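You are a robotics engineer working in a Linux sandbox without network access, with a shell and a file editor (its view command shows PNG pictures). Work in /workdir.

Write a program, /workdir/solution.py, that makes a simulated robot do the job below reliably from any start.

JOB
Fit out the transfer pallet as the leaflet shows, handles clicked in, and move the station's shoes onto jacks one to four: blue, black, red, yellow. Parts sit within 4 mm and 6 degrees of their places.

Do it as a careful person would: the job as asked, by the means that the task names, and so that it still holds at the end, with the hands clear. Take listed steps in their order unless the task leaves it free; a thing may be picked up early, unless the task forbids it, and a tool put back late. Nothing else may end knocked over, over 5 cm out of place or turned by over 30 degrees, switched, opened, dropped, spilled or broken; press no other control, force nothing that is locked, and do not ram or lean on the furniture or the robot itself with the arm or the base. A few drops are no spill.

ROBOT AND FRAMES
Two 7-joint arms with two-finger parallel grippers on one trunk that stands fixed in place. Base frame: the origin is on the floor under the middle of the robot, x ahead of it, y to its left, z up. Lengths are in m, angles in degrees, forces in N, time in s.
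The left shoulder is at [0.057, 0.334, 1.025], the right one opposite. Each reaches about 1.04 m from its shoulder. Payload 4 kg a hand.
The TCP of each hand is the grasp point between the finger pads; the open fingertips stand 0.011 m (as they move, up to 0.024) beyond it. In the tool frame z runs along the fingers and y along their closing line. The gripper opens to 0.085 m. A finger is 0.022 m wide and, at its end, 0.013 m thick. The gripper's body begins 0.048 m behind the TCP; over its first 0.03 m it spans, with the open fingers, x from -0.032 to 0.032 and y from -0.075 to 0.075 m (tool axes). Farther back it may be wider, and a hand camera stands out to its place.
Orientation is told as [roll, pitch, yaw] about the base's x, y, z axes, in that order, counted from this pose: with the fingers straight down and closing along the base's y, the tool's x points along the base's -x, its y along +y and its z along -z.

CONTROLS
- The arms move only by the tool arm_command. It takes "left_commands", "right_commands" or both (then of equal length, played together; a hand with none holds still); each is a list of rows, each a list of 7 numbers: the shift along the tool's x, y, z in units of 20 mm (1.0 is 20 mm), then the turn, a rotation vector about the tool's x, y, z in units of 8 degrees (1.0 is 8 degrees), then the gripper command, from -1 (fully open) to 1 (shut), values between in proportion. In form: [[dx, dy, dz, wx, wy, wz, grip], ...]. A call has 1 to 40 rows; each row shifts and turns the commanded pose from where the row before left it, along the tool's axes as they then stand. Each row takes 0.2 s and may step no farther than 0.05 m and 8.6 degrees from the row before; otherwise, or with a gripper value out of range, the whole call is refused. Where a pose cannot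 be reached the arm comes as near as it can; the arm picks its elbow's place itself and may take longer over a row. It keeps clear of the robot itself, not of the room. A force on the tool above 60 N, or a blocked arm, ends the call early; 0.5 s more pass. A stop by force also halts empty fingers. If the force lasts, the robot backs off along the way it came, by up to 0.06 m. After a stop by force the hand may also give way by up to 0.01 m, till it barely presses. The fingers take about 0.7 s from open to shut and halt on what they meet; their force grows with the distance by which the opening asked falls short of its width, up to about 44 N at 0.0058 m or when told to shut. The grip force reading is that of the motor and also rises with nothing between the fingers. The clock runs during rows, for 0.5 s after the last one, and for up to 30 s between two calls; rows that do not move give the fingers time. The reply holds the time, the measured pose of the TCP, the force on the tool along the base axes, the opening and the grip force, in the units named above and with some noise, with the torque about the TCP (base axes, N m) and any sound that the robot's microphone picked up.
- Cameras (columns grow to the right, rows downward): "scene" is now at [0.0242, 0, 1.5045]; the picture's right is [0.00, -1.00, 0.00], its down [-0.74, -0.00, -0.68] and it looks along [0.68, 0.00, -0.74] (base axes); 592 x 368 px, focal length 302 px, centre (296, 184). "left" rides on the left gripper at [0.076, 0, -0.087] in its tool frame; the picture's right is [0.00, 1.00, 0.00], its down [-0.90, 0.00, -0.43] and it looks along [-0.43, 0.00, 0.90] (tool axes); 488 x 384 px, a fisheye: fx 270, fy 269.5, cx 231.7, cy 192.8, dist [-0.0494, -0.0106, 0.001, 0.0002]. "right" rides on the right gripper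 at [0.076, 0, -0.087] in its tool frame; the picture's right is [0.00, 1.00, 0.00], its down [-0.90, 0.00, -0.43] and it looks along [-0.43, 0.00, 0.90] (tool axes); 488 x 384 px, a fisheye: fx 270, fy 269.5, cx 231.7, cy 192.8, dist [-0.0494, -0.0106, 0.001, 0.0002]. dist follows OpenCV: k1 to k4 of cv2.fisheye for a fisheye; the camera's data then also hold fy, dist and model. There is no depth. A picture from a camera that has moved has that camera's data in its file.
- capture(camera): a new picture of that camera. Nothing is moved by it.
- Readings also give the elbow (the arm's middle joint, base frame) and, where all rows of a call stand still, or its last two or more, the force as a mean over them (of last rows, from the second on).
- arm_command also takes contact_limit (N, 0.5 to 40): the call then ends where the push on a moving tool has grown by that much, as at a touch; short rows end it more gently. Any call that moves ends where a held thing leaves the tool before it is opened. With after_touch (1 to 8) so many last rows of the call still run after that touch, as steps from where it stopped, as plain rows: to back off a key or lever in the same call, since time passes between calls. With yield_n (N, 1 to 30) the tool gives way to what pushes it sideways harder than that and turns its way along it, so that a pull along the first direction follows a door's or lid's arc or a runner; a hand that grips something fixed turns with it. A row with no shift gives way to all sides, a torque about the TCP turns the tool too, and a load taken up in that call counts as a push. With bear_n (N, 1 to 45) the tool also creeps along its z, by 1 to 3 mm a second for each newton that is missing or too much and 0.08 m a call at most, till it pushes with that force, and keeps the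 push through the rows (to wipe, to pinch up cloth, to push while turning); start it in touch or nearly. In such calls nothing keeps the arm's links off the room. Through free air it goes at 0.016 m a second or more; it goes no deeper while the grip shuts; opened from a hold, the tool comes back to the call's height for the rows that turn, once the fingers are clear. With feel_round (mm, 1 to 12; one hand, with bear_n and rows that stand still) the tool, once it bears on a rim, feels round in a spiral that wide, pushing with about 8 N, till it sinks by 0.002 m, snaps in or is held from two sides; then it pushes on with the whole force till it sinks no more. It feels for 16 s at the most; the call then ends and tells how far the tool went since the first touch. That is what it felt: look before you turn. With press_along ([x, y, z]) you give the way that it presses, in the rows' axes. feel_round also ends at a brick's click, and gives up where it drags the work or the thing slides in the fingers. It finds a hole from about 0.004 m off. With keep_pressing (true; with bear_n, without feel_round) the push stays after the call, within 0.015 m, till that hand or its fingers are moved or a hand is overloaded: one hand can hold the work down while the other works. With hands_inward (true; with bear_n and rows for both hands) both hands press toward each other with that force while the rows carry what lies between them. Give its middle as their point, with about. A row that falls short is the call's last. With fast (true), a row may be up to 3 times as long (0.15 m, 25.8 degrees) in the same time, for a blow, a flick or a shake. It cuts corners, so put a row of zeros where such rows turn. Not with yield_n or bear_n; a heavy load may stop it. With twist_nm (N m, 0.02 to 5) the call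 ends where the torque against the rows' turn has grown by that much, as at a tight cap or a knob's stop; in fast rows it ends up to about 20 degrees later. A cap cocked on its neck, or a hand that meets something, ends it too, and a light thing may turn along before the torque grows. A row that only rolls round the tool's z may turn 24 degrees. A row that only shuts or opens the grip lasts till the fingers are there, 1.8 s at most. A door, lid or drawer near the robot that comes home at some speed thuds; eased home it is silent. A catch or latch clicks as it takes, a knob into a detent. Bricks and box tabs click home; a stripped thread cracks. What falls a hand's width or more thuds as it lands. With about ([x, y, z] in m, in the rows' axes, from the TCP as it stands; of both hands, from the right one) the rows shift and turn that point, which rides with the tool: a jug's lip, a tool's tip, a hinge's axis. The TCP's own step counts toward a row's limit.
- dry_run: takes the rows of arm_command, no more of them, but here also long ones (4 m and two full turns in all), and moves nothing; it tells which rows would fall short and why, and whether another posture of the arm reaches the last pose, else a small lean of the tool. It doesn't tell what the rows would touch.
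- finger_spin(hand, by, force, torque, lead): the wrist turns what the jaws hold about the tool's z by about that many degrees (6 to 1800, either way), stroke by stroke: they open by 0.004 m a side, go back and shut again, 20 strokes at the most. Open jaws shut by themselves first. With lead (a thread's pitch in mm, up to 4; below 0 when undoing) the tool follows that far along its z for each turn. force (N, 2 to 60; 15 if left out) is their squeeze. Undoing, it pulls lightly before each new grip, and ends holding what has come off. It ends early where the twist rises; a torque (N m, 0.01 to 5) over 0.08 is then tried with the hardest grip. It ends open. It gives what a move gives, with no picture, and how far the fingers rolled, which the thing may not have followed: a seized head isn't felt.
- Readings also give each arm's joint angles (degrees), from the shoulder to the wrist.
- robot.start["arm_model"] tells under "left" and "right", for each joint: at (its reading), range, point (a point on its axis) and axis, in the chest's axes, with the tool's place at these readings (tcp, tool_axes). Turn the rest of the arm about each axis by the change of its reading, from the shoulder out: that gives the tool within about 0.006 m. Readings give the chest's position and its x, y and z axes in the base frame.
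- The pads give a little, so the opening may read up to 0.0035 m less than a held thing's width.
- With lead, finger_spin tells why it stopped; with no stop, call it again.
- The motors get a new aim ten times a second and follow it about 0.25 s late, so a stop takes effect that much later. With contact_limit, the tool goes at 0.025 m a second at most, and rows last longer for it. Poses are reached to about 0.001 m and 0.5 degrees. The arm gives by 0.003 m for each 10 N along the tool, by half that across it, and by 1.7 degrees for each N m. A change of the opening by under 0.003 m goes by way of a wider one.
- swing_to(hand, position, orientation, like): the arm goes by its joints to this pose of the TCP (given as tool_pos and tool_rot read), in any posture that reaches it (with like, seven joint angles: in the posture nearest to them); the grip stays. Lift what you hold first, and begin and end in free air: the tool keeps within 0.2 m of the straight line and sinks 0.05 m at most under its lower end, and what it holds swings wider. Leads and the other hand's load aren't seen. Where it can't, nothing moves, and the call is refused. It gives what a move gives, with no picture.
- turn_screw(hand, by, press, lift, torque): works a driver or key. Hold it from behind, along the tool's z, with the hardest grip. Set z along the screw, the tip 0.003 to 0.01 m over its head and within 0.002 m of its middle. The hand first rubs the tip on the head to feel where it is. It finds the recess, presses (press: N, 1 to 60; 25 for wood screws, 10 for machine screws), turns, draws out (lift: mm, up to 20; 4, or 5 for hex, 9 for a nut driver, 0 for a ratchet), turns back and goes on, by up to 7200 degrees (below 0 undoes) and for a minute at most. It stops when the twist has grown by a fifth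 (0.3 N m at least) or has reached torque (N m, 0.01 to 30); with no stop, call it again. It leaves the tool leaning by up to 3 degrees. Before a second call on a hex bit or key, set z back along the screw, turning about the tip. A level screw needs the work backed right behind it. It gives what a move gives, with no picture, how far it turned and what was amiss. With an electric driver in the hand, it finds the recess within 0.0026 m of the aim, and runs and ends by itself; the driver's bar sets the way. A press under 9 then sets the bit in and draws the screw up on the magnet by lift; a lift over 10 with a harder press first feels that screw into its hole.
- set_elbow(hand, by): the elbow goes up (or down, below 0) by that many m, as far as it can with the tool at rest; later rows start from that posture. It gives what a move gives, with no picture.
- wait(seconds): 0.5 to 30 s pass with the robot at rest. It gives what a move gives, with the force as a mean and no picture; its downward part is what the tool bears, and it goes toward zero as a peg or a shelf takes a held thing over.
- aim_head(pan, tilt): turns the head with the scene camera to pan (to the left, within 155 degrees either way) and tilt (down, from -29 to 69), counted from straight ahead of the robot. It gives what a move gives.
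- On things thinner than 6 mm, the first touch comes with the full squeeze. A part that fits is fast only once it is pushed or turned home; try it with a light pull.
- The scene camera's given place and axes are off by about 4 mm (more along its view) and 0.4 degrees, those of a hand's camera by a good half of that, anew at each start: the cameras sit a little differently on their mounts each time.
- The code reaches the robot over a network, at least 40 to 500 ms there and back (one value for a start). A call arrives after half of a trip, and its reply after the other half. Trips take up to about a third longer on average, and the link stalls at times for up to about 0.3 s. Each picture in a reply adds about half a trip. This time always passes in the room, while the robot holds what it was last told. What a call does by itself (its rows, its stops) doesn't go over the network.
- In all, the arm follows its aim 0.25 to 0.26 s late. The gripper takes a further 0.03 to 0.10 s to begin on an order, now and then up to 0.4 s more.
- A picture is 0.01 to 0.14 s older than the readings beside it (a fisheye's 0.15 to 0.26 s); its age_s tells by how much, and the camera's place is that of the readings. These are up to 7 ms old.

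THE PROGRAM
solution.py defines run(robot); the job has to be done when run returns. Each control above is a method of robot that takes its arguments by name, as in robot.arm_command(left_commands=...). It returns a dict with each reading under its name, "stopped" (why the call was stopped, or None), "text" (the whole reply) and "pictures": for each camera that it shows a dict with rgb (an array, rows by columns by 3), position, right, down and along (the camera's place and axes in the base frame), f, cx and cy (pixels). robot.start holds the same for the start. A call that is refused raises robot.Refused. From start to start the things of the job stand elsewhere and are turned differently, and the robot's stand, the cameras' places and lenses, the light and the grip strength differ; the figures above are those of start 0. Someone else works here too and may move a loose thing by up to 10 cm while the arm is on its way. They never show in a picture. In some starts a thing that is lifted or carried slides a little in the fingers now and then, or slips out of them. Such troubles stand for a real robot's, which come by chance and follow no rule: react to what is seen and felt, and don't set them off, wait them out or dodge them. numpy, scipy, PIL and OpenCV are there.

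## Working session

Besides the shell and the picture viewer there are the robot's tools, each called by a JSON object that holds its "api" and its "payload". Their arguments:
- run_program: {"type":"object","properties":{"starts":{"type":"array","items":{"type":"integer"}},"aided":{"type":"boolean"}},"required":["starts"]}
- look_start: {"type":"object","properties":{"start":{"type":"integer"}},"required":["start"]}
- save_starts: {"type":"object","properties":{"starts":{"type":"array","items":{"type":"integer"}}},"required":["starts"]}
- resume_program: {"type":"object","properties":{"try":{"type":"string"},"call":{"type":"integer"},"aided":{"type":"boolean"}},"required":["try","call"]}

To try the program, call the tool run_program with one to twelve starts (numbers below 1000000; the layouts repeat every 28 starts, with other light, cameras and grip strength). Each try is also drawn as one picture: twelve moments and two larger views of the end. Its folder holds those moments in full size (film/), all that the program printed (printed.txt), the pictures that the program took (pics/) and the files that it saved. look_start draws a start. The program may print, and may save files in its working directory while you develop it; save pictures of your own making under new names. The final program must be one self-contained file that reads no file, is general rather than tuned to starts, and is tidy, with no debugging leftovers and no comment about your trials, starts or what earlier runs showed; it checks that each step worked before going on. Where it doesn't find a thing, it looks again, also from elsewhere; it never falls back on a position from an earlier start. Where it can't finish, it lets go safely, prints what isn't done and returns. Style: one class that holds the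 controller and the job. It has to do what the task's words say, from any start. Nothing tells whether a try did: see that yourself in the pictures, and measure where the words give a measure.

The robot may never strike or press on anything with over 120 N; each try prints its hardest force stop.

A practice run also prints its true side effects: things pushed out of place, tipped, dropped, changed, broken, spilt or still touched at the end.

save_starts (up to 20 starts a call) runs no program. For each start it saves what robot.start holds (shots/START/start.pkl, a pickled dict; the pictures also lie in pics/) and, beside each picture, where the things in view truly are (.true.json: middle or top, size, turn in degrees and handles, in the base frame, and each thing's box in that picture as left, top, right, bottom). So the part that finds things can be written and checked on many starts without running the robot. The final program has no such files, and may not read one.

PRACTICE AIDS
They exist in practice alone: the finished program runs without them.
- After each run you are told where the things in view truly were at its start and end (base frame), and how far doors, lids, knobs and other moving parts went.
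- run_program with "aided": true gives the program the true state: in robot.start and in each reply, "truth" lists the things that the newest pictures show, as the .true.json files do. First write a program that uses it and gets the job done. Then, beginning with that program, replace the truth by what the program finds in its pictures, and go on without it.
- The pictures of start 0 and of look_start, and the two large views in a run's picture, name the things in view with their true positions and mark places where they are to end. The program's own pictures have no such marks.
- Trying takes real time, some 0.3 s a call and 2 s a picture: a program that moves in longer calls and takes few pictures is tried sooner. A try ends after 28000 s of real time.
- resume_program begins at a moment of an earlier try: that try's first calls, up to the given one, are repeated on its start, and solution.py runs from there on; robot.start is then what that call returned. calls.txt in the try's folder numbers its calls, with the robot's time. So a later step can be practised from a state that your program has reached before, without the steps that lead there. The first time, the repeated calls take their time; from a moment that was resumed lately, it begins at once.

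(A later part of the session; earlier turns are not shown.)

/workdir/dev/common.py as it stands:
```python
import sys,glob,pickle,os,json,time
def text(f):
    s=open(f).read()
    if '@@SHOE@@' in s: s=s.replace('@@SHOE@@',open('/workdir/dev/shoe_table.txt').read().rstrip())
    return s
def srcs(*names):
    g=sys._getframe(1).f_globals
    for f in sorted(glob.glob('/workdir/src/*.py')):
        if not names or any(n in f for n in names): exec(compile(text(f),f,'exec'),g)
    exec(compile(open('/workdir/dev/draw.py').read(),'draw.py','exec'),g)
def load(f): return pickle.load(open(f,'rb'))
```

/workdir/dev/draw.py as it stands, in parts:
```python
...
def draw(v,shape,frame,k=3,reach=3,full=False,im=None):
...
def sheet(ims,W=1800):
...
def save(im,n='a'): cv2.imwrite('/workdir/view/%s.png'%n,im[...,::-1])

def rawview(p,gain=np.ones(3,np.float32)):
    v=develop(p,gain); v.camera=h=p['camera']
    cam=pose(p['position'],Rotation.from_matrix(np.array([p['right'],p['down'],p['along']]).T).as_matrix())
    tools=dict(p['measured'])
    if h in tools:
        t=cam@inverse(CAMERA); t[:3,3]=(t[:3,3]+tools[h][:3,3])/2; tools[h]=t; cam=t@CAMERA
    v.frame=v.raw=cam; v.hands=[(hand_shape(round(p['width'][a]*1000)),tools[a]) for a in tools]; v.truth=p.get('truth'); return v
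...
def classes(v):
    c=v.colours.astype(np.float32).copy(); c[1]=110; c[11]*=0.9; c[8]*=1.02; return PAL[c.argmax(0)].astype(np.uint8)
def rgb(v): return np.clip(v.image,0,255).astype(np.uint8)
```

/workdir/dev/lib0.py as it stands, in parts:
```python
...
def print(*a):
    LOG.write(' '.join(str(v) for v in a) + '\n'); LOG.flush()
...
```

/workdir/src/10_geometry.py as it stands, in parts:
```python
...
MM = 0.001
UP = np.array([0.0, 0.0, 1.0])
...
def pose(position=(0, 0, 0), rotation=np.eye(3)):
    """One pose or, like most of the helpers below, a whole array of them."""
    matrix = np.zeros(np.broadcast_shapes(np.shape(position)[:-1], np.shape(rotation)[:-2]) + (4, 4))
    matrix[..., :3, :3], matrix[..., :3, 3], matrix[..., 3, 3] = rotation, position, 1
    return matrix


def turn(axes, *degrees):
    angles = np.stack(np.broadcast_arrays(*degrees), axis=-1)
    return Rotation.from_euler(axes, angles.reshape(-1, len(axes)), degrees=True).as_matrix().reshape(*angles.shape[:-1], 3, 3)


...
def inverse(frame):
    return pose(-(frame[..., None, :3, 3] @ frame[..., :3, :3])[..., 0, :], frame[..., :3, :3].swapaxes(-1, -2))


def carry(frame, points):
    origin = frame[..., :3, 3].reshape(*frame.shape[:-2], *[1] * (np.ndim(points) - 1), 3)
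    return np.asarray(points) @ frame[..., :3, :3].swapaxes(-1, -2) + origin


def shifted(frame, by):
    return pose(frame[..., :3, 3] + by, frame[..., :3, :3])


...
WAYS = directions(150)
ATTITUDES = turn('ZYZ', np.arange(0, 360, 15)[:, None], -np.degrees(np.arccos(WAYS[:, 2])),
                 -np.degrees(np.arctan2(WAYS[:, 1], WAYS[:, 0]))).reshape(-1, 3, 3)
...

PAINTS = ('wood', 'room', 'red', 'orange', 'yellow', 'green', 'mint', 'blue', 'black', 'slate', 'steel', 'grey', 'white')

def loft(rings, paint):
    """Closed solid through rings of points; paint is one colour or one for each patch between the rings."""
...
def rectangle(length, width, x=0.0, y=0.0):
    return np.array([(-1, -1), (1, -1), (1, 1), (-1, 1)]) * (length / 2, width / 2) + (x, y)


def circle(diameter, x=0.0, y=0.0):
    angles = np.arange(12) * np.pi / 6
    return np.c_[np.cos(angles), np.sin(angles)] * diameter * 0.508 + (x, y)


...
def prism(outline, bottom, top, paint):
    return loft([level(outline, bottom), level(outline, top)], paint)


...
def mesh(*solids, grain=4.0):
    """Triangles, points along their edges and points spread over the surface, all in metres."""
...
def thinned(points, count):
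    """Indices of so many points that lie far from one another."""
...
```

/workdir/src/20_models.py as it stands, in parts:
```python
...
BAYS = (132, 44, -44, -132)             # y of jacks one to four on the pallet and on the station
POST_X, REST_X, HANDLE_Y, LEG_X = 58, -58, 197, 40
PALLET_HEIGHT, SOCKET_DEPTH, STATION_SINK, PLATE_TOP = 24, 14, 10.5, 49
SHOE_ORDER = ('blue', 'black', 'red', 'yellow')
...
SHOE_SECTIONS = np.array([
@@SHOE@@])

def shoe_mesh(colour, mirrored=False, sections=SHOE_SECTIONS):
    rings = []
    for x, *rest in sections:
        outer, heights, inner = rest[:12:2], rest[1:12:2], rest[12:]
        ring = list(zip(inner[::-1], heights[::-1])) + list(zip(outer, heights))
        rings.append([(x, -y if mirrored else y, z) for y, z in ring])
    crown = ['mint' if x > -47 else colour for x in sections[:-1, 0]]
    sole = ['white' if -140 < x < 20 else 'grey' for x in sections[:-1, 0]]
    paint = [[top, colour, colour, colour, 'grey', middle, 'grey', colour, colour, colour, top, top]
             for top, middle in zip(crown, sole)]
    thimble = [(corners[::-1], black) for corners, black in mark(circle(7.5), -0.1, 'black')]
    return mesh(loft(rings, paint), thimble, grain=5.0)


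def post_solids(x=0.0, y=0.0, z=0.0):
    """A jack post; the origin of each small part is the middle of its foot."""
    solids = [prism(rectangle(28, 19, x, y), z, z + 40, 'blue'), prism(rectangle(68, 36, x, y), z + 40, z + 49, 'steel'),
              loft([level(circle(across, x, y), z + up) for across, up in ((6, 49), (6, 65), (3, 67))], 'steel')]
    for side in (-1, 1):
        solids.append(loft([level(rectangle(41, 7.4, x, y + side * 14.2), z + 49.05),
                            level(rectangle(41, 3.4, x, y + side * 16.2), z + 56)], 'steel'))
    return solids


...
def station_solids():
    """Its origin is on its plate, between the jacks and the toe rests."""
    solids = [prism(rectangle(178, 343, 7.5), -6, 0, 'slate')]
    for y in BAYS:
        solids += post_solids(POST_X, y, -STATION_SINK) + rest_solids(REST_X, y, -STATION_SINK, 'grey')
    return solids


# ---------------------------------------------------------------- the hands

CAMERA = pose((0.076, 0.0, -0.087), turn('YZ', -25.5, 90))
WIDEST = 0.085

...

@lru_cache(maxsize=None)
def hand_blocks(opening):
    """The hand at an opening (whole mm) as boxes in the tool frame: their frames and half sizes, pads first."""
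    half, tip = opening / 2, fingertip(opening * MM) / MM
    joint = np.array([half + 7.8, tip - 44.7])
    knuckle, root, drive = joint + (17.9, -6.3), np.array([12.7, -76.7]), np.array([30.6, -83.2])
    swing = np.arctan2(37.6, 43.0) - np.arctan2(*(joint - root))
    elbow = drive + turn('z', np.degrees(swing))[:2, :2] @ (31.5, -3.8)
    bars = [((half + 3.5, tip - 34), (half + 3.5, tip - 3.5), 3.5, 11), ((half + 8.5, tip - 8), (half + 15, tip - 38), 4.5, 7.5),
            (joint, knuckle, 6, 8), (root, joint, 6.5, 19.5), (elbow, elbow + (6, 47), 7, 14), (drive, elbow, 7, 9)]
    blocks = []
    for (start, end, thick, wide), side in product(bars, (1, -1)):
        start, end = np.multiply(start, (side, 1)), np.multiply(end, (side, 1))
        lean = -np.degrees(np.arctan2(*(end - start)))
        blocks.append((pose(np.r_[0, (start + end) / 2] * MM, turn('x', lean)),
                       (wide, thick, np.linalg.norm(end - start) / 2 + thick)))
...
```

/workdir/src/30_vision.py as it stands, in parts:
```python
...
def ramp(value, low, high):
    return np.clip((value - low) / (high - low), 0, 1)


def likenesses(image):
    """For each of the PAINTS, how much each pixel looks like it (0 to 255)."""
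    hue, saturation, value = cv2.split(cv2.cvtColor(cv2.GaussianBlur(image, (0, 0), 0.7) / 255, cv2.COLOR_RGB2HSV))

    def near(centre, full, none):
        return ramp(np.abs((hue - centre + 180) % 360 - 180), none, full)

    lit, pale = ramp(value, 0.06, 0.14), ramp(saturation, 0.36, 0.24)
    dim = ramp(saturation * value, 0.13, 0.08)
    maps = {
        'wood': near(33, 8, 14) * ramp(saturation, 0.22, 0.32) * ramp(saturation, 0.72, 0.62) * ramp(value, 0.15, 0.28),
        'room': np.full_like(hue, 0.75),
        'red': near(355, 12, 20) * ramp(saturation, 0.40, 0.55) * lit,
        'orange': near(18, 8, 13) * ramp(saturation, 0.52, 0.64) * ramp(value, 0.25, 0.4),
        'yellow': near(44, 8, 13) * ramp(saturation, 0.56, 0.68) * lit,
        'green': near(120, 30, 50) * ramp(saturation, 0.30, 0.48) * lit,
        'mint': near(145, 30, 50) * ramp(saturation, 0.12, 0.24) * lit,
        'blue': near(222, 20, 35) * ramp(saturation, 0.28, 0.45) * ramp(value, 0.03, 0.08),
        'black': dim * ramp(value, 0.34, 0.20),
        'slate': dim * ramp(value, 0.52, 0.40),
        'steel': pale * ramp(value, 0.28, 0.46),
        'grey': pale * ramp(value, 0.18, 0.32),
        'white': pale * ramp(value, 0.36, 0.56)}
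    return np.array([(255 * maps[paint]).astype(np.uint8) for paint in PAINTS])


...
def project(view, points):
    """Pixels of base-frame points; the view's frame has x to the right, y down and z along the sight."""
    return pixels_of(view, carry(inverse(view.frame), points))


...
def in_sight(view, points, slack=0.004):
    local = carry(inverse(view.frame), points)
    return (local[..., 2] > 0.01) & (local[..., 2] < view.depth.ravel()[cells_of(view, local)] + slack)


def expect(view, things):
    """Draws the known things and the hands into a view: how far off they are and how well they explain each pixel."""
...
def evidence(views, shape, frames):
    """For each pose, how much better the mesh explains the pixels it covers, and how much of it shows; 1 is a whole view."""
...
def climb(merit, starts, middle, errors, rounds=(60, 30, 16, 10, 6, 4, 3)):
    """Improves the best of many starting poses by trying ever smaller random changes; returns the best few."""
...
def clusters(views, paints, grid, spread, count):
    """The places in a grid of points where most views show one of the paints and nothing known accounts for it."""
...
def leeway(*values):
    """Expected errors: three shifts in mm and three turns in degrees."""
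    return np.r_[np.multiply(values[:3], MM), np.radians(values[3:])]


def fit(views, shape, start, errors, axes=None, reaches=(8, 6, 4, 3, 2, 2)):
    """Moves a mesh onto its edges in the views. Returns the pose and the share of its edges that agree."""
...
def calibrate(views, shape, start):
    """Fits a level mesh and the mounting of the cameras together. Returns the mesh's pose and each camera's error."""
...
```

View /workdir/view/a.png

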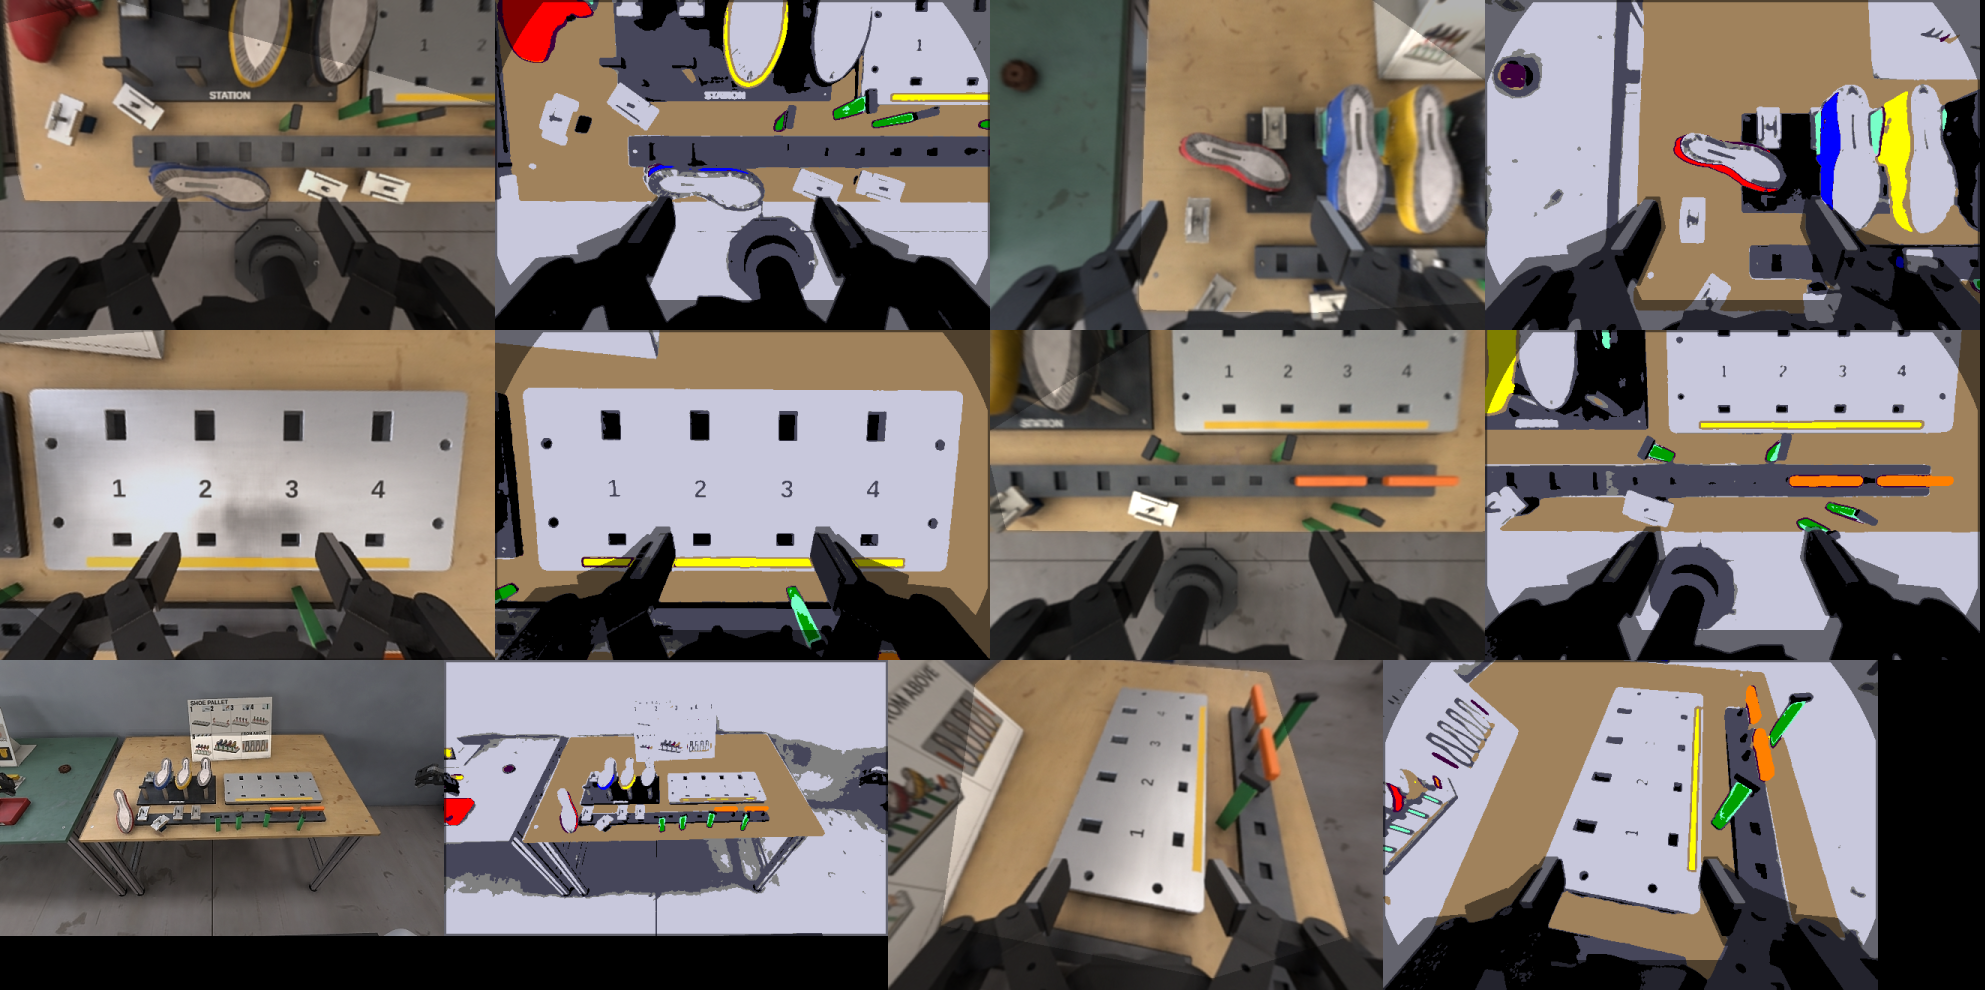

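```bash
cd /workdir; python3 - <<'EOF'
s=open('src/10_geometry.py').read()
s=s.replace("'blue', 'black', 'slate', 'steel', 'grey', 'white')","'blue', 'black', 'slate', 'steel', 'grey', 'white',\n          'navy', 'leather')")
open('src/10_geometry.py','w').write(s)
s=open('src/30_vision.py').read()
s=s.replace("""    return np.array([(255 * maps""","""    maps['navy'] = np.maximum(maps['blue'], maps['black'])
    maps['leather'] = np.max([maps[colour] for colour in SHOE_ORDER], axis=0)
    return np.array([(255 * maps""")
open('src/30_vision.py','w').write(s)
s=open('src/20_models.py').read()
s=s.replace("z, z + 40, 'blue')","z, z + 40, 'navy')")
s=s.replace("def shoe_mesh(colour, mirrored=False, sections=SHOE_SECTIONS):","def shoe_solids(colour):")
s=s.replace("for x, *rest in sections:","for x, *rest in SHOE_SECTIONS:").replace("in sections[:-1, 0]","in SHOE_SECTIONS[:-1, 0]")
s=s.replace("(x, -y if mirrored else y, z)","(x, y, z)")
s=s.replace("return mesh(loft(rings, paint), thimble, grain=5.0)","return [loft(rings, paint), thimble]")
s=s.replace("""

# ---------------------------------------------------------------- the hands
""","""

@lru_cache(maxsize=None)
def shape_of(name):
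    \"\"\"The mesh of a part, of a fixture, or of a shoe by its paint.\"\"\"
    if name in PAINTS:
        return mesh(*shoe_solids(name), grain=5.0)
    if name == 'rack':
        return mesh(prism(rectangle(50, 783), -RACK_HEIGHT, 0, 'slate'), grain=8.0)
    solids = {'handle': handle_solids, 'post': post_solids, 'rest': rest_solids, 'pallet': pallet_solids, 'station': station_solids}
    return mesh(*solids[name](), grain=6.0 if name in ('pallet', 'station') else 3.0)


# ---------------------------------------------------------------- the hands
""")
s=s.replace("PALLET_HEIGHT, SOCKET_DEPTH, STATION_SINK, PLATE_TOP = 24, 14, 10.5, 49","PALLET_HEIGHT, RACK_HEIGHT, STATION_HEIGHT = 24, 18, 6\nSOCKET_DEPTH, STATION_SINK, PLATE_TOP = 14, 10.5, 49")
s=s.replace("-6, 0, 'slate')]","-STATION_HEIGHT, 0, 'slate')]")
open('src/20_models.py','w').write(s)
s=open('dev/draw.py').read()
s=s.replace("c=v.colours.astype(np.float32).copy()","c=v.colours[:13].astype(np.float32).copy()")
open('dev/draw.py','w').write(s)
EOF
cat > src/35_find.py <<'EOF'

# ---------------------------------------------------------------- searching the bench

TELLTALES = {'shoe': ('red', 'yellow', 'blue', 'white', 'mint'), 'handle': ('orange',), 'rest': ('green',), 'post': ('steel', 'navy')}


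def nearest_views(views, point, count=5):
    """The closest views that show the neighbourhood of a point."""
    around = point + 0.02 * WAYS[:75:5]
    showing = [view for view in views if in_sight(view, around).mean() > 0.3]
    return sorted(showing, key=lambda view: np.linalg.norm(view.frame[:3, 3] - point))[:count]


def judged(views, shape, frame, agreeing):
    """A pose with its quality: about 1 where colours and edges all agree, below SURE where the thing is not there."""
    gained, covered = (value[0] for value in evidence(views, shape, frame[None]))
    return SimpleNamespace(frame=frame, gained=gained, covered=covered, agreeing=agreeing,
                           quality=0.5 * gained / (covered + 0.1) + 0.6 * agreeing)


def refine(views, shape, start, upright=False, reaches=(8, 6, 4, 3, 2, 2)):
    """Fits a thing near a pose. With upright, it is set exactly so if it stands nearly so."""
    frame, agreeing = fit(views, shape, start, leeway(6, 6, 6, 8, 8, 8), reaches=reaches)
    if upright and frame[2, 2] > 0.99:
        level_axes = turn('z', np.degrees(np.arctan2(frame[1, 0], frame[0, 0])))
        straight = pose(carry(frame, shape.middle), level_axes) @ pose(-shape.middle)
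        straight, share = fit(views, shape, straight, leeway(3, 3, 3, 0.3, 0.3, 5), reaches=(3, 2, 2))
        if share > agreeing - 0.06:
            frame, agreeing = straight, share
    return judged(views, shape, frame, agreeing)


def find_fixture(views, shape, height, region):
    """A level thing that faces the robot, with its origin at a height and within (x from, x to, y from, y to)."""
    places = list(product(np.arange(*region[:2], 0.02), np.arange(*region[2:], 0.03), [height]))
    starts = pose(np.array(places)[:, None], turn('z', np.arange(-20, 21, 10))).reshape(-1, 4, 4)
    best = climb(lambda frames: evidence(views, shape, frames)[0], starts, shape.middle, leeway(10, 15, 0, 0, 0, 3))[0]
    return judged(views, shape, *fit(views, shape, best, leeway(20, 20, 1, 0.05, 0.05, 4), reaches=(12, 8, 5, 3, 2)))


def find_near(views, shape, point, paint, bench, upright):
    """The best pose, in any attitude, of a thing that shows a paint at about that point."""
    views = nearest_views(views, point)
    if not views:
        return None
    own = shape.probe_paints == PAINTS.index('leather' if paint in SHOE_ORDER else paint)
    outline = shape.vertices[thinned(shape.vertices, 30)]

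    def merit(frames):
        lowest = carry(frames, outline)[..., 2].min(axis=1)
        return evidence(views, shape, frames)[0] - len(views) * (ramp(lowest - bench, 0, -0.03) + 0.3 * ramp(lowest - bench, 0.025, 0.15))

    starts = pose(point, ATTITUDES) @ pose(-shape.probes[own].mean(axis=0))
    resting = shifted(starts, UP * (bench - carry(starts, outline)[..., 2].min(axis=1))[:, None])
    spread = 3 + 80 * shape.radius
    frames = climb(merit, np.r_[starts[::2], resting], shape.middle, leeway(spread, spread, spread, 9, 9, 9))
    return max((refine(views, shape, frame, upright) for frame in frames), key=lambda found: found.quality * max(found.covered, 0.01) ** 0.5)
EOF
cat > dev/t9.py <<'EOF'
import sys; sys.path.insert(0,'dev')
from common import *
srcs('10_','20_','30_','35_')
def thing(n,f): return SimpleNamespace(name=n,shape=shape_of(n),frame=f)
def ypr(f): return Rotation.from_matrix(f[:3,:3]).as_euler('ZYX',degrees=True)
def go(s,show=False):
    T=time.time(); V=[rawview(load('runs/010_start%d/v%02d.pkl'%(s,k))) for k in range(13)]
    truth=[t for t in json.load(open('shots/%d/pics/000_scene.true.json'%s))['things']]
    expect(V[0],[]); p=find_fixture(V[:1],shape_of('pallet'),0.764,(0.5,1.0,-0.7,0.5)); print('pallet',p.frame[:3,3]*1000,ypr(p.frame),'%.2f %.2f %.2f'%(p.gained/p.covered,p.agreeing,p.quality),time.time()-T)
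    for v in V: expect(v,[])
    P,M=calibrate(V[1:],shape_of('pallet'),p.frame); print('cal',P[:3,3]*1000,ypr(P),{h:M[h][:3,3]*1000 for h in M},time.time()-T)
    for v in V[1:]: v.frame=v.raw@M[v.camera]
    K=[thing('pallet',P)]; bench=P[2,3]-0.024
    for n,h in (('station',0.006),('rack',0.018)):
        for v in V: expect(v,K)
        f=find_fixture([V[i] for i in (0,1,5,7,8,9)],shape_of(n),bench+h,(P[0,3]-0.25,P[0,3]+0.1,P[1,3]-0.6,P[1,3]+0.7)); K.append(thing(n,f.frame))
        print(n,(f.frame[:3,3]-P[:3,3])*1000,ypr(f.frame),'%.2f %.2f %.2f'%(f.gained/f.covered,f.agreeing,f.quality),time.time()-T)
    grid=np.stack(np.meshgrid(P[0,3]+np.arange(-0.28,0.2,0.008),P[1,3]+np.arange(-0.4,0.85,0.008),bench+np.arange(0.006,0.15,0.012),indexing='ij'),-1).astype(np.float32)
    for kind,cnt in (('shoe',4),('handle',2),('rest',4),('post',4)):
        sh=shape_of('leather' if kind=='shoe' else kind); C=[]
        for v in V: expect(v,K)
        if kind=='shoe':
            for y in BAYS:
                f=K[1].frame@pose(np.array([POST_X,y,PLATE_TOP-STATION_SINK])*MM); c=refine(nearest_views(V,carry(f,sh.middle)),sh,f); c.src='slot'; C.append(c)
        for paint in TELLTALES[kind]:
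            for seed in clusters(V,[paint],grid,sh.radius/0.008/6,1 if paint in SHOE_ORDER else cnt+1):
                c=find_near(V,sh,seed,paint,bench,kind!='shoe')
                if c: c.src=paint; C.append(c)
        for c in sorted(C,key=lambda c:-c.quality):
            mid=carry(c.frame,sh.middle); d=min((np.linalg.norm(mid-t['centre']),i) for i,t in enumerate(truth) if kind in t['name']); t=truth[d[1]]
            dup=any(np.linalg.norm(carry(k.frame,k.shape.middle)-mid)<0.02 for k in K[3:])
            name=kind
            if kind=='shoe':
                ev=[evidence(nearest_views(V,mid),shape_of(n),c.frame[None])[0][0] for n in SHOE_ORDER]; name=SHOE_ORDER[np.argmax(ev)]
            print('  ',name,c.src,'dup' if dup else '   ','ev %.2f cov %.1f ag %.2f q %.2f'%(c.gained/(c.covered+1e-6),c.covered,c.agreeing,c.quality),'err',(mid-t['centre'])*1000,ypr(c.frame).round(),t['yaw'],t['tilt'],np.round(ev,1) if kind=='shoe' else '')
            if not dup and c.quality>0.6: K.append(thing(name,c.frame))
        print(kind,time.time()-T)
    pickle.dump([(k.name,k.frame) for k in K]+[M],open('dev/world%d.pkl'%s,'wb'))
    if show:
        ims=[]
        for i in (1,5,7,8,9,6):
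            im=cv2.resize(rgb(V[i]),None,fx=1,fy=1)
            for k in K: expect(V[i],[o for o in K if o is not k]); draw(V[i],k.shape,k.frame,k=1,full=True,im=im)
            ims.append(im)
        save(sheet(ims,1980))
if __name__=='__main__':
    for s in sys.argv[1:]: go(int(s),True)
EOF
python3 dev/t9.py 8
```

```text
pallet [ 770.78 -255.6   765.11] [ 0.58  0.01 -0.02] 0.52 0.45 0.51 2.0991644859313965
cal [ 760.77 -246.61  763.25] [ 0.04  0.02 -0.02] {'left': array([-1.11,  0.97, -3.23]), 'right': array([-0.22, -0.  , -4.31])} 2.7680578231811523
station [  5.25 431.87 -16.88] [ 1.57 -0.01  0.04] 0.51 0.23 0.39 4.191772937774658
rack [-166.71  198.29   -3.38] [-0.07  0.   -0.11] 0.71 0.69 0.76 5.078832149505615
   red mint     ev 0.79 cov 3.6 ag 0.64 q 0.77 err [0.49 1.06 0.53] [-13.   6. -78.] 167.0 79 [0.4 0.4 3.  0.4]
   red red dup ev 0.77 cov 4.3 ag 0.56 q 0.71 err [-0.34  1.19  0.58] [-13.   6. -77.] 167.0 79 [0.3 0.3 3.3 0.3]
   blue blue     ev 0.67 cov 2.8 ag 0.59 q 0.67 err [1.54 0.79 3.06] [ 79. -31.  -1.] -101.0 32 [2.  1.4 1.3 1.3]
   yellow slot     ev 0.58 cov 3.6 ag 0.56 q 0.62 err [1.29 0.73 1.47] [ 0. -0.  0.] 180.0 0 [1.4 1.4 1.4 2.1]
   yellow white dup ev 0.56 cov 3.6 ag 0.45 q 0.54 err [-4.37  1.7  -2.44] [-1.  5.  2.] 180.0 0 [1.3 1.4 1.3 2. ]
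   yellow yellow dup ev 0.54 cov 2.9 ag 0.41 q 0.51 err [-2.92  2.17 -4.43] [1. 7. 1.] 180.0 0 [1.3 1.3 1.3 1.9]
   black slot     ev 0.42 cov 3.4 ag 0.46 q 0.48 err [ 2.07 -0.93 -0.11] [ 1.  1. -2.] 180.0 0 [0.5 1.5 0.5 0.5]
   red white     ev 0.68 cov 3.6 ag 0.24 q 0.47 err [223.01 -47.26 -62.63] [-105.  -16.   54.] 180.0 0 [1.7 1.7 1.7 1.7]
   black white     ev 0.49 cov 5.5 ag 0.18 q 0.35 err [ 229.86 -254.73  -63.68] [-101.  -11.   68.] 180.0 0 [2.3 2.3 2.3 2.3]
   black white     ev 0.50 cov 5.0 ag 0.16 q 0.34 err [ 223.55 -272.18  -64.23] [ 93.   3. -60.] 180.0 0 [2.5 2.5 2.5 2.5]
   yellow mint     ev 0.10 cov 2.8 ag 0.12 q 0.12 err [-62.43   5.48  14.74] [178. -59.  -1.] 180.0 0 [-0.5 -0.3 -0.5 -0.2]
   black mint     ev 0.01 cov 3.6 ag 0.11 q 0.07 err [-15.67 -15.04 -35.67] [-178.  -29.   21.] 180.0 0 [-1.2  0.  -1.2 -1.2]
   black mint     ev -0.25 cov 1.5 ag 0.15 q -0.03 err [-101.69  -50.68   39.02] [103.  58.   6.] 180.0 0 [-1.4 -1.1 -1.4 -1.4]
   black white     ev -0.26 cov 3.3 ag 0.13 q -0.05 err [-177.05   34.96   68.65] [142. -78. -52.] 167.0 79 [-0.7 -0.7 -0.7 -0.7]
   black mint     ev -0.50 cov 2.1 ag 0.11 q -0.17 err [-142.38 -332.23    4.51] [147.  88. -90.] 180.0 0 [-1.8 -1.5 -1.8 -1.8]
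   black slot     ev -0.68 cov 4.2 ag 0.09 q -0.28 err [ -51.93 -112.75   64.85] [ 1. -1.  3.] 167.0 79 [-3.1 -2.9 -3.1 -3.1]
   black slot     ev -0.76 cov 3.5 ag 0.07 q -0.32 err [ 3.7  90.04  0.33] [ 0. -2.  4.] 180.0 0 [-3.4 -2.9 -3.4 -3.4]
shoe 20.801971197128296
   handle orange     ev 0.65 cov 3.4 ag 0.63 q 0.69 err [ 0.3  -1.17 -0.05] [-90.  -0.   0.] 0.0 0 
   handle orange     ev 0.46 cov 3.7 ag 0.54 q 0.55 err [ 0.62 -0.24  2.15] [-90.   0.   0.] 0.0 0 
   handle orange     ev 0.29 cov 2.6 ag 0.59 q 0.49 err [  0.37 -53.56   7.71] [90.  0. -0.] 0.0 0 
handle 23.69678831100464
   rest green     ev 0.57 cov 2.5 ag 0.58 q 0.62 err [ 0.62  0.43 -0.53] [-84.  -0.  -0.] 6.0 0 
   rest green     ev 0.48 cov 3.1 ag 0.57 q 0.57 err [ 1.15 -0.18 -2.7 ] [14.  0. -0.] 103.0 0 
   rest green     ev 0.36 cov 2.2 ag 0.60 q 0.53 err [ 0.26  0.68 -0.37] [82. -0.  0.] -9.0 0 
   rest green     ev 0.37 cov 2.6 ag 0.45 q 0.45 err [ 0.07 -1.25  0.12] [172.  -0.  -0.] -106.0 0 
   rest green     ev 0.26 cov 2.3 ag 0.53 q 0.44 err [ 0.71  0.5  -0.68] [81. -0.  0.] -9.0 0 
rest 29.52249002456665
   post navy     ev 0.66 cov 5.9 ag 0.52 q 0.64 err [ 1.14  0.48 -1.1 ] [159.   0.   0.] -112.0 0 
   post steel dup ev 0.67 cov 5.9 ag 0.52 q 0.64 err [ 1.13  0.43 -0.85] [158.   0.   0.] -112.0 0 
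   post steel     ev 0.65 cov 5.0 ag 0.50 q 0.62 err [ 0.14 -0.23  1.02] [-126.   -0.   -0.] 144.0 0 
   post steel     ev 0.87 cov 4.5 ag 0.32 q 0.62 err [ 322.47 -258.76   -6.12] [-115.   11.   53.] 144.0 0 
   post steel     ev 0.85 cov 5.6 ag 0.24 q 0.56 err [432.35 -98.95  -9.23] [-96. -18.  61.] 164.0 0 
   post steel     ev 0.78 cov 5.3 ag 0.27 q 0.54 err [ 432.21 -226.14  -13.07] [-89.  -0.  55.] 164.0 0 
   post navy     ev 0.55 cov 3.4 ag 0.36 q 0.48 err [-0.78  0.89 -1.56] [-116.    0.   -0.] 159.0 0 
   post navy     ev 0.53 cov 3.0 ag 0.34 q 0.46 err [243.38  12.86  67.65] [-24. -16.  46.] 159.0 0 
   post navy     ev -0.05 cov 1.0 ag 0.24 q 0.12 err [ 170.33 -186.66    2.09] [-162.  -31.   68.] 144.0 0 
   post navy     ev 0.08 cov 1.9 ag 0.07 q 0.08 err [193.11  75.98  16.47] [ -39.  -50. -106.] 159.0 0 
post 49.37724590301514
```

View /workdir/view/a.png

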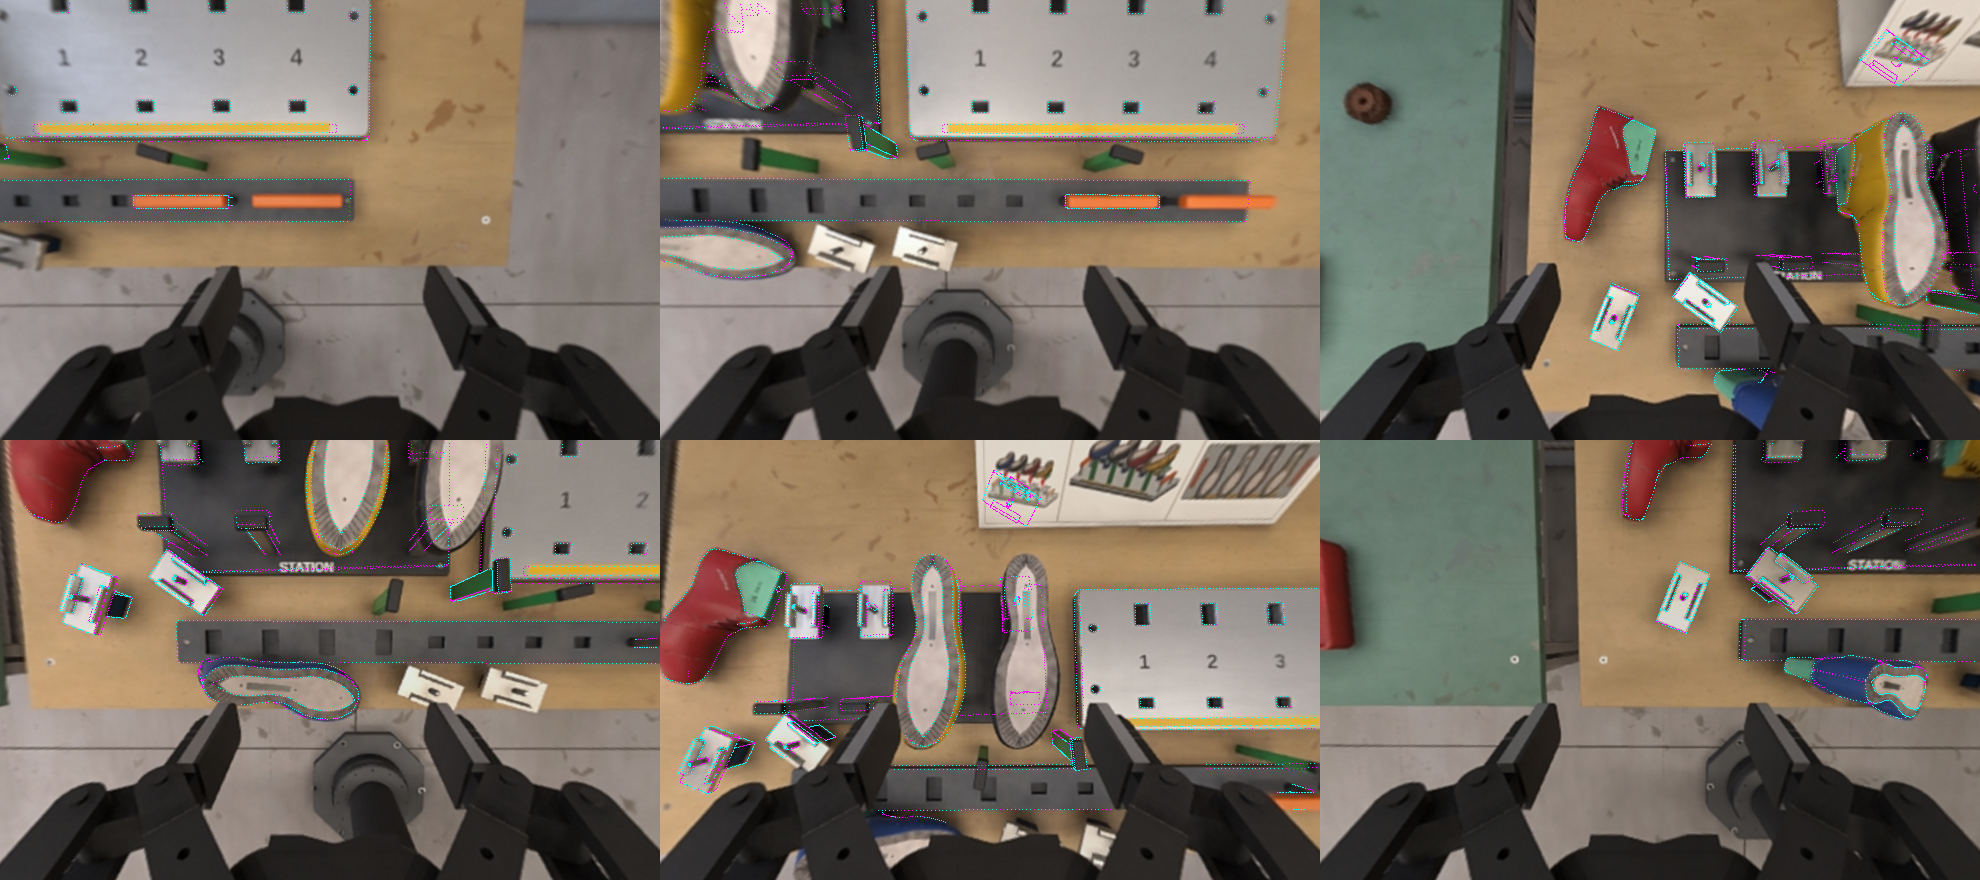

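```bash
cd /workdir; cat > dev/t10.py <<'EOF'
import sys; sys.path.insert(0,'dev')
from common import *
srcs('10_','20_','30_','35_')
from scipy.optimize import least_squares
s=8
V=[rawview(load('runs/010_start%d/v%02d.pkl'%(s,k))) for k in range(13)]
ims=[cv2.resize(rgb(V[0])[40:170,260:420],None,fx=4,fy=4,interpolation=cv2.INTER_CUBIC)]
# guess: sheet
def leaf(x0=0.950,yc=-0.245+0.115,w=0.41,x1=1.09,z1=1.0): return np.array([(x0,yc-w/2,0.741),(x0,yc+w/2,0.741),(x1,yc+w/2,z1),(x1,yc-w/2,z1)])
L=leaf()
cv2.polylines(ims[0],[((project(V[0],L)-(260,40)+.5)*4).astype(np.int32)],True,(255,0,255))
for i in (3,7,9,10,4):
    im=rgb(V[i]).copy(); P=np.concatenate([np.linspace(L[k-1],L[k],60) for k in range(4)]); P=P[carry(inverse(V[i].frame),P)[:,2]>0.02]
    for p in project(V[i],P): cv2.circle(im,tuple(p.astype(int)),1,(255,0,255))
    ims.append(im)
save(sheet(ims,1980))
EOF
python3 dev/t10.py
```

```text
(no output)
```

View /workdir/view/a.png

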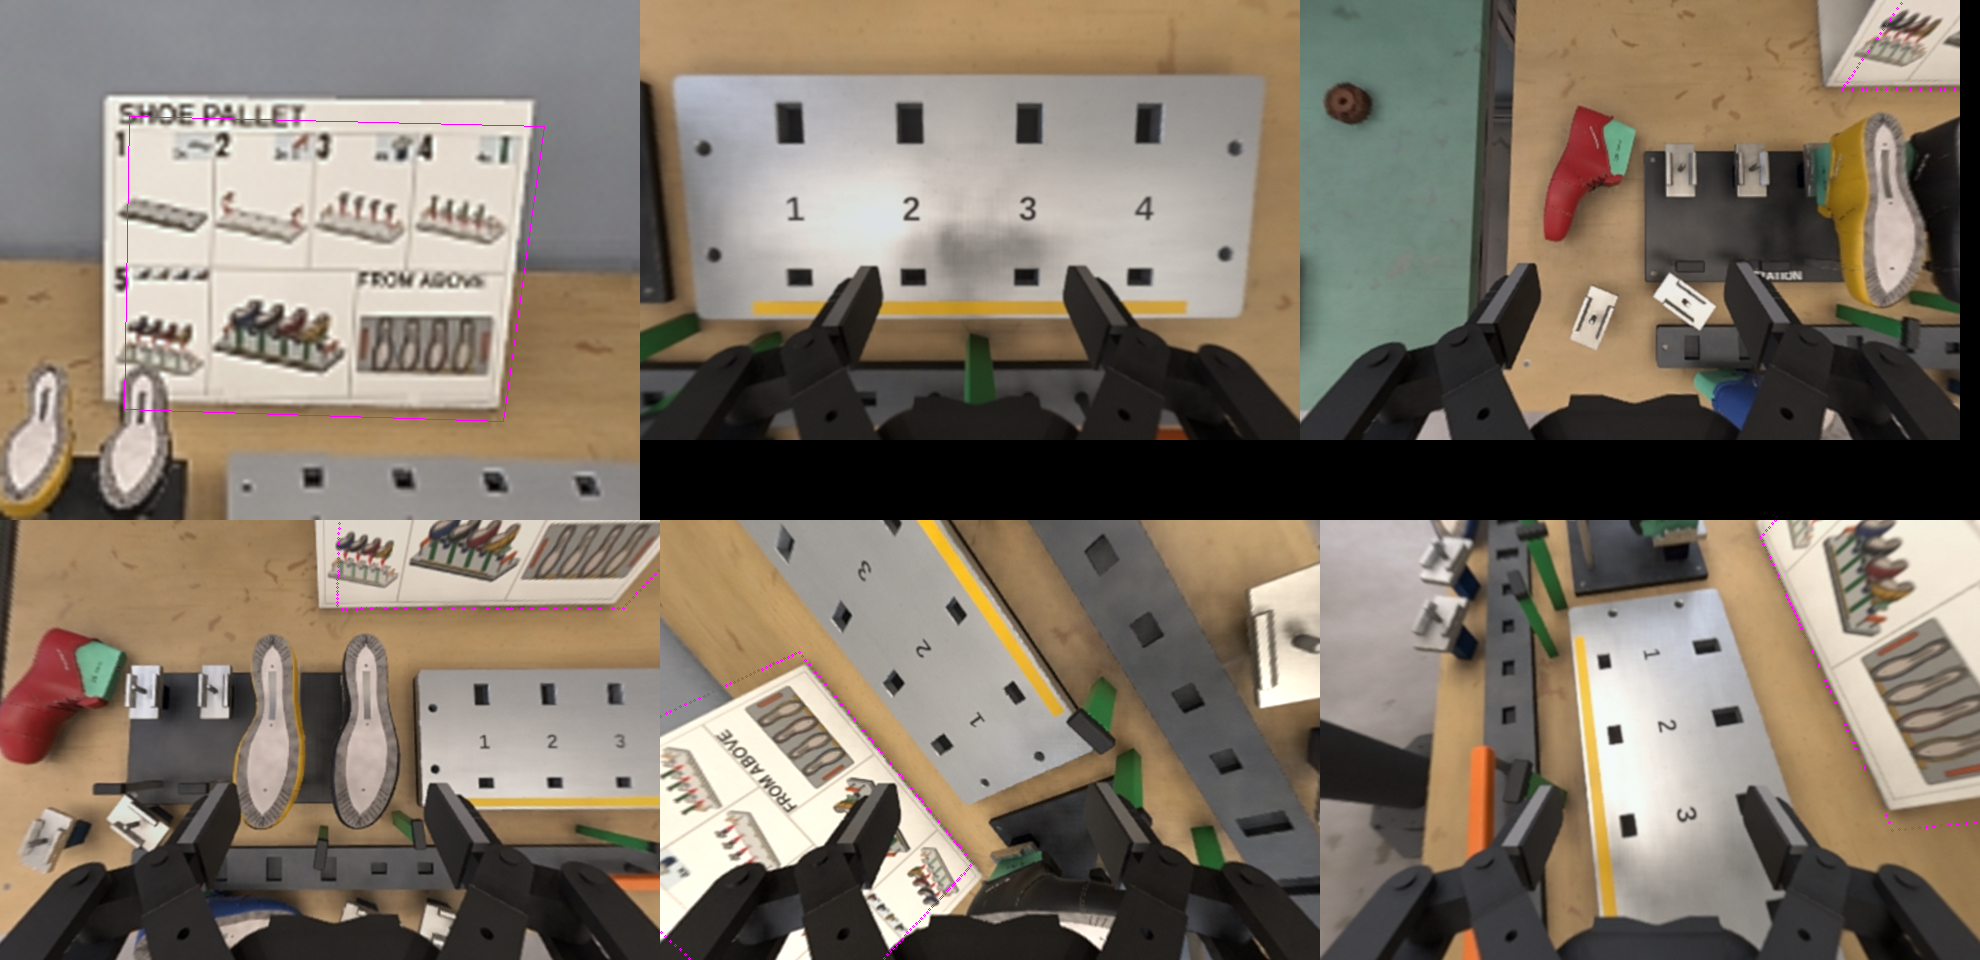

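```bash
cd /workdir; head -33 runs/007_start0/log.txt | cut -c1-120; grep -n "aim 818" runs/007_start0/log.txt | cut -c1-120; tail -12 runs/007_start0/log.txt | cut -c1-140; grep -h -i "stop" runs/00[4-7]*/log.txt runs/00[4-7]*/printed.txt | grep -v "stop None" | cut -c1-420 | head -5
```

```text
L 6.2 aim 550 400 1050 at 552.5 400.6 1051.7 F -1 -1 0 w85.6
R 12.2 aim 550 -350 1050 at 550.3 -350.1 1048.5 F 0 1 -1 w85.1
R 18.6  at 593.2 -205.5 797.8 F 0 -1 0 w13.9
R 27.0 aim 760 2 810 at 760.8 1.3 809.8 F -0 0 -0 w13.9
R 28.0 aim 760 2 807 at 759.6 1.5 805.2 F 1 -0 -1 w13.9
R 29.0 aim 760 2 805 at 759.4 1.5 804.5 F -1 0 1 w13.9
R 30.1 aim 760 2 807 at 760.3 1.8 805.4 F 0 0 -1 w13.9
R 31.1 aim 760 2 810 at 760.4 0.7 809.9 F 0 -1 -1 w13.9
R 32.1 aim 760 2 813 at 759.5 1.8 812.5 F -0 1 -0 w13.9
R 33.3 aim 760 2 807 at 760.2 2.4 806.7 F -1 -0 -1 w13.9
R 34.3 aim 760 2 804 at 759.5 2.1 805.9 F -1 0 1 w13.9
R 35.3 aim 760 2 802 at 759.6 2.1 805.7 F -2 -1 4 w13.9
R 36.6 aim 760 2 806 at 759.3 2.0 806.0 F 0 0 0 w13.9
R 37.6 aim 760 2 808 at 760.1 1.8 808.0 F -0 0 -1 w13.9
R 38.6 aim 760 2 810 at 758.5 1.8 810.0 F -0 0 -1 w13.9
R 39.6 aim 760 2 812 at 760.0 3.1 814.1 F -0 1 -1 w13.9
R 41.0 aim 760 2 806 at 760.2 1.5 805.9 F 1 0 -1 w13.9
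R 42.2 aim 760 2 802 at 759.8 2.2 804.8 F -1 -0 3 w13.9
R 43.3 aim 760 2 800 at 760.4 1.4 804.1 F -3 -1 8 w13.9 heard: snap
R 44.3 aim 760 2 798 at 760.4 1.4 804.1 F -0 -1 4 w13.9
R 45.3 aim 760 2 796 at 760.4 1.4 804.1 F -2 -2 8 w13.9
R 46.5 aim 760 2 792 at 760.4 1.4 804.0 F -6 -4 13 w13.9
R 48.6 aim 760 2 804 at 760.5 1.4 804.0 F 0 -0 2 w13.9
R 49.8 aim 760 2 808 at 760.5 1.4 804.0 F -1 0 -8 w13.9
R 50.8 aim 760 2 810 at 760.9 2.2 815.5 F -4 -1 1 w13.9 heard: pop
R 51.8 aim 760 2 812 at 760.4 2.1 813.7 F -2 0 0 w13.9
R 52.6 aim 760 2 814 at 760.3 2.2 813.6 F 0 -0 -1 w13.9
R 53.8 aim 760 2 818 at 761.1 1.7 818.1 F 0 0 0 w13.9
R 55.1 aim 760 2 822 at 760.0 1.3 822.4 F 1 0 -1 w13.9
R 56.9 aim 760 2 810 at 758.9 1.4 811.0 F 0 0 -2 w13.9
R 58.5 aim 760 2 804 at 758.9 0.9 804.8 F 2 -1 0 w13.9
R 59.7 aim 760 2 800 at 759.1 2.1 805.2 F -2 -1 3 w13.9 heard: snap
R 61.6 aim 760 2 804 at 759.1 2.1 805.2 F -1 0 -2 w13.9
38:R 105.6 aim 818 -63 820 at 817.7 -62.2 819.4 F 0 0 -1 w35.7
39:R 108.2 aim 818 -63 812 at 816.9 -61.9 814.0 F 1 0 -1 w35.7
40:R 109.7 aim 818 -63 806 at 816.0 -63.3 805.9 F -0 0 -1 w35.7
41:R 110.7 aim 818 -63 803 at 816.9 -63.3 803.2 F 0 -1 -1 w35.7
42:R 111.7 aim 818 -63 800 at 816.9 -63.4 799.6 F -1 0 -1 w35.7
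43:R 112.7 aim 818 -63 797 at 816.7 -63.4 799.6 F 0 0 4 w35.7
44:R 113.7 aim 818 -63 794 at 816.7 -63.4 799.6 F -1 -0 7 w35.7
45:R 114.7 aim 818 -63 792 at 816.7 -63.4 799.6 F -2 -1 8 w35.7
46:R 115.7 aim 818 -63 790 at 817.0 -63.3 799.5 F -5 -1 11 w35.7
L 262.6 aim 603 94 1123 at 605.2 95.5 1123.7 F 0 -0 -2 w44.2
L 265.0 aim 603 87 1126 at 604.2 86.8 1126.2 F 1 -1 -2 w44.2
L 267.6 aim 603 73 1126 at 604.4 74.4 1127.9 F 0 0 -3 w44.2
L 269.9 aim 603 66 1123 at 605.2 66.0 1125.5 F 0 1 -3 w44.2
L 279.5 aim 800 193 970 at 802.4 192.3 970.5 F -0 -2 -3 w44.2
L 283.2 aim 812 193 885 at 813.1 192.8 886.2 F -0 -1 -2 w44.2
L 285.0 aim 812 193 875 at 813.4 194.1 876.1 F -0 -0 -3 w44.2
L 286.3 aim 812 193 870 at 813.3 192.5 874.6 F -0 -0 3 w44.2
L 287.5 aim 812 193 865 at 813.2 192.4 874.6 F -1 0 7 w44.2
L 288.7 aim 812 193 860 at 813.2 192.3 874.6 F -3 1 12 w44.2
L 290.8  at 813.0 192.2 874.6 F 0 -0 0 w68.6
L 292.2 aim 780 193 930 at 780.5 193.3 931.7 F 0 0 -0 w68.6
right t 58.8 aim [0.593 0.14  0.9  ] at [0.6275, 0.0884, 0.8979] [-10.7, 25.1, 175.4] F [2.5, -12.0, 3.2] w 0.0556 gf 0.1 stop stopped in row 5 (right hand): the arm was blocked (hand on the other arm); the commanded pose is now the measured one pics []
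     ["right joints allow a turn about the tool's z of: [170.0, -260.0]", 'stops so far: 1', 'stopped in row 5 (right hand): the arm was blocked (hand on the other arm); the commanded pose is now the measured one']
     ['right hand out of reach, approached as far as the arm can: row 2 (row 2: the arm would meet the other arm; short by 0.01 m and 0.0 degrees)', "right joints allow a turn about the tool's z of: [130.0, -260.0]", 'stops so far: 1']
     ["right joints allow a turn about the tool's z of: [130.0, -260.0]", 'stops so far: 1']
right t 66.0 aim [0.593 0.14  0.9  ] at [0.615, 0.0994, 0.9467] [-5.1, 25.5, 177.2] F [-0.6, -0.2, -0.2] w 0.0 gf 34.1 stop stopped in row 6 (right hand): the arm was blocked (hand on the other arm); the commanded pose is now the measured one pics []
```

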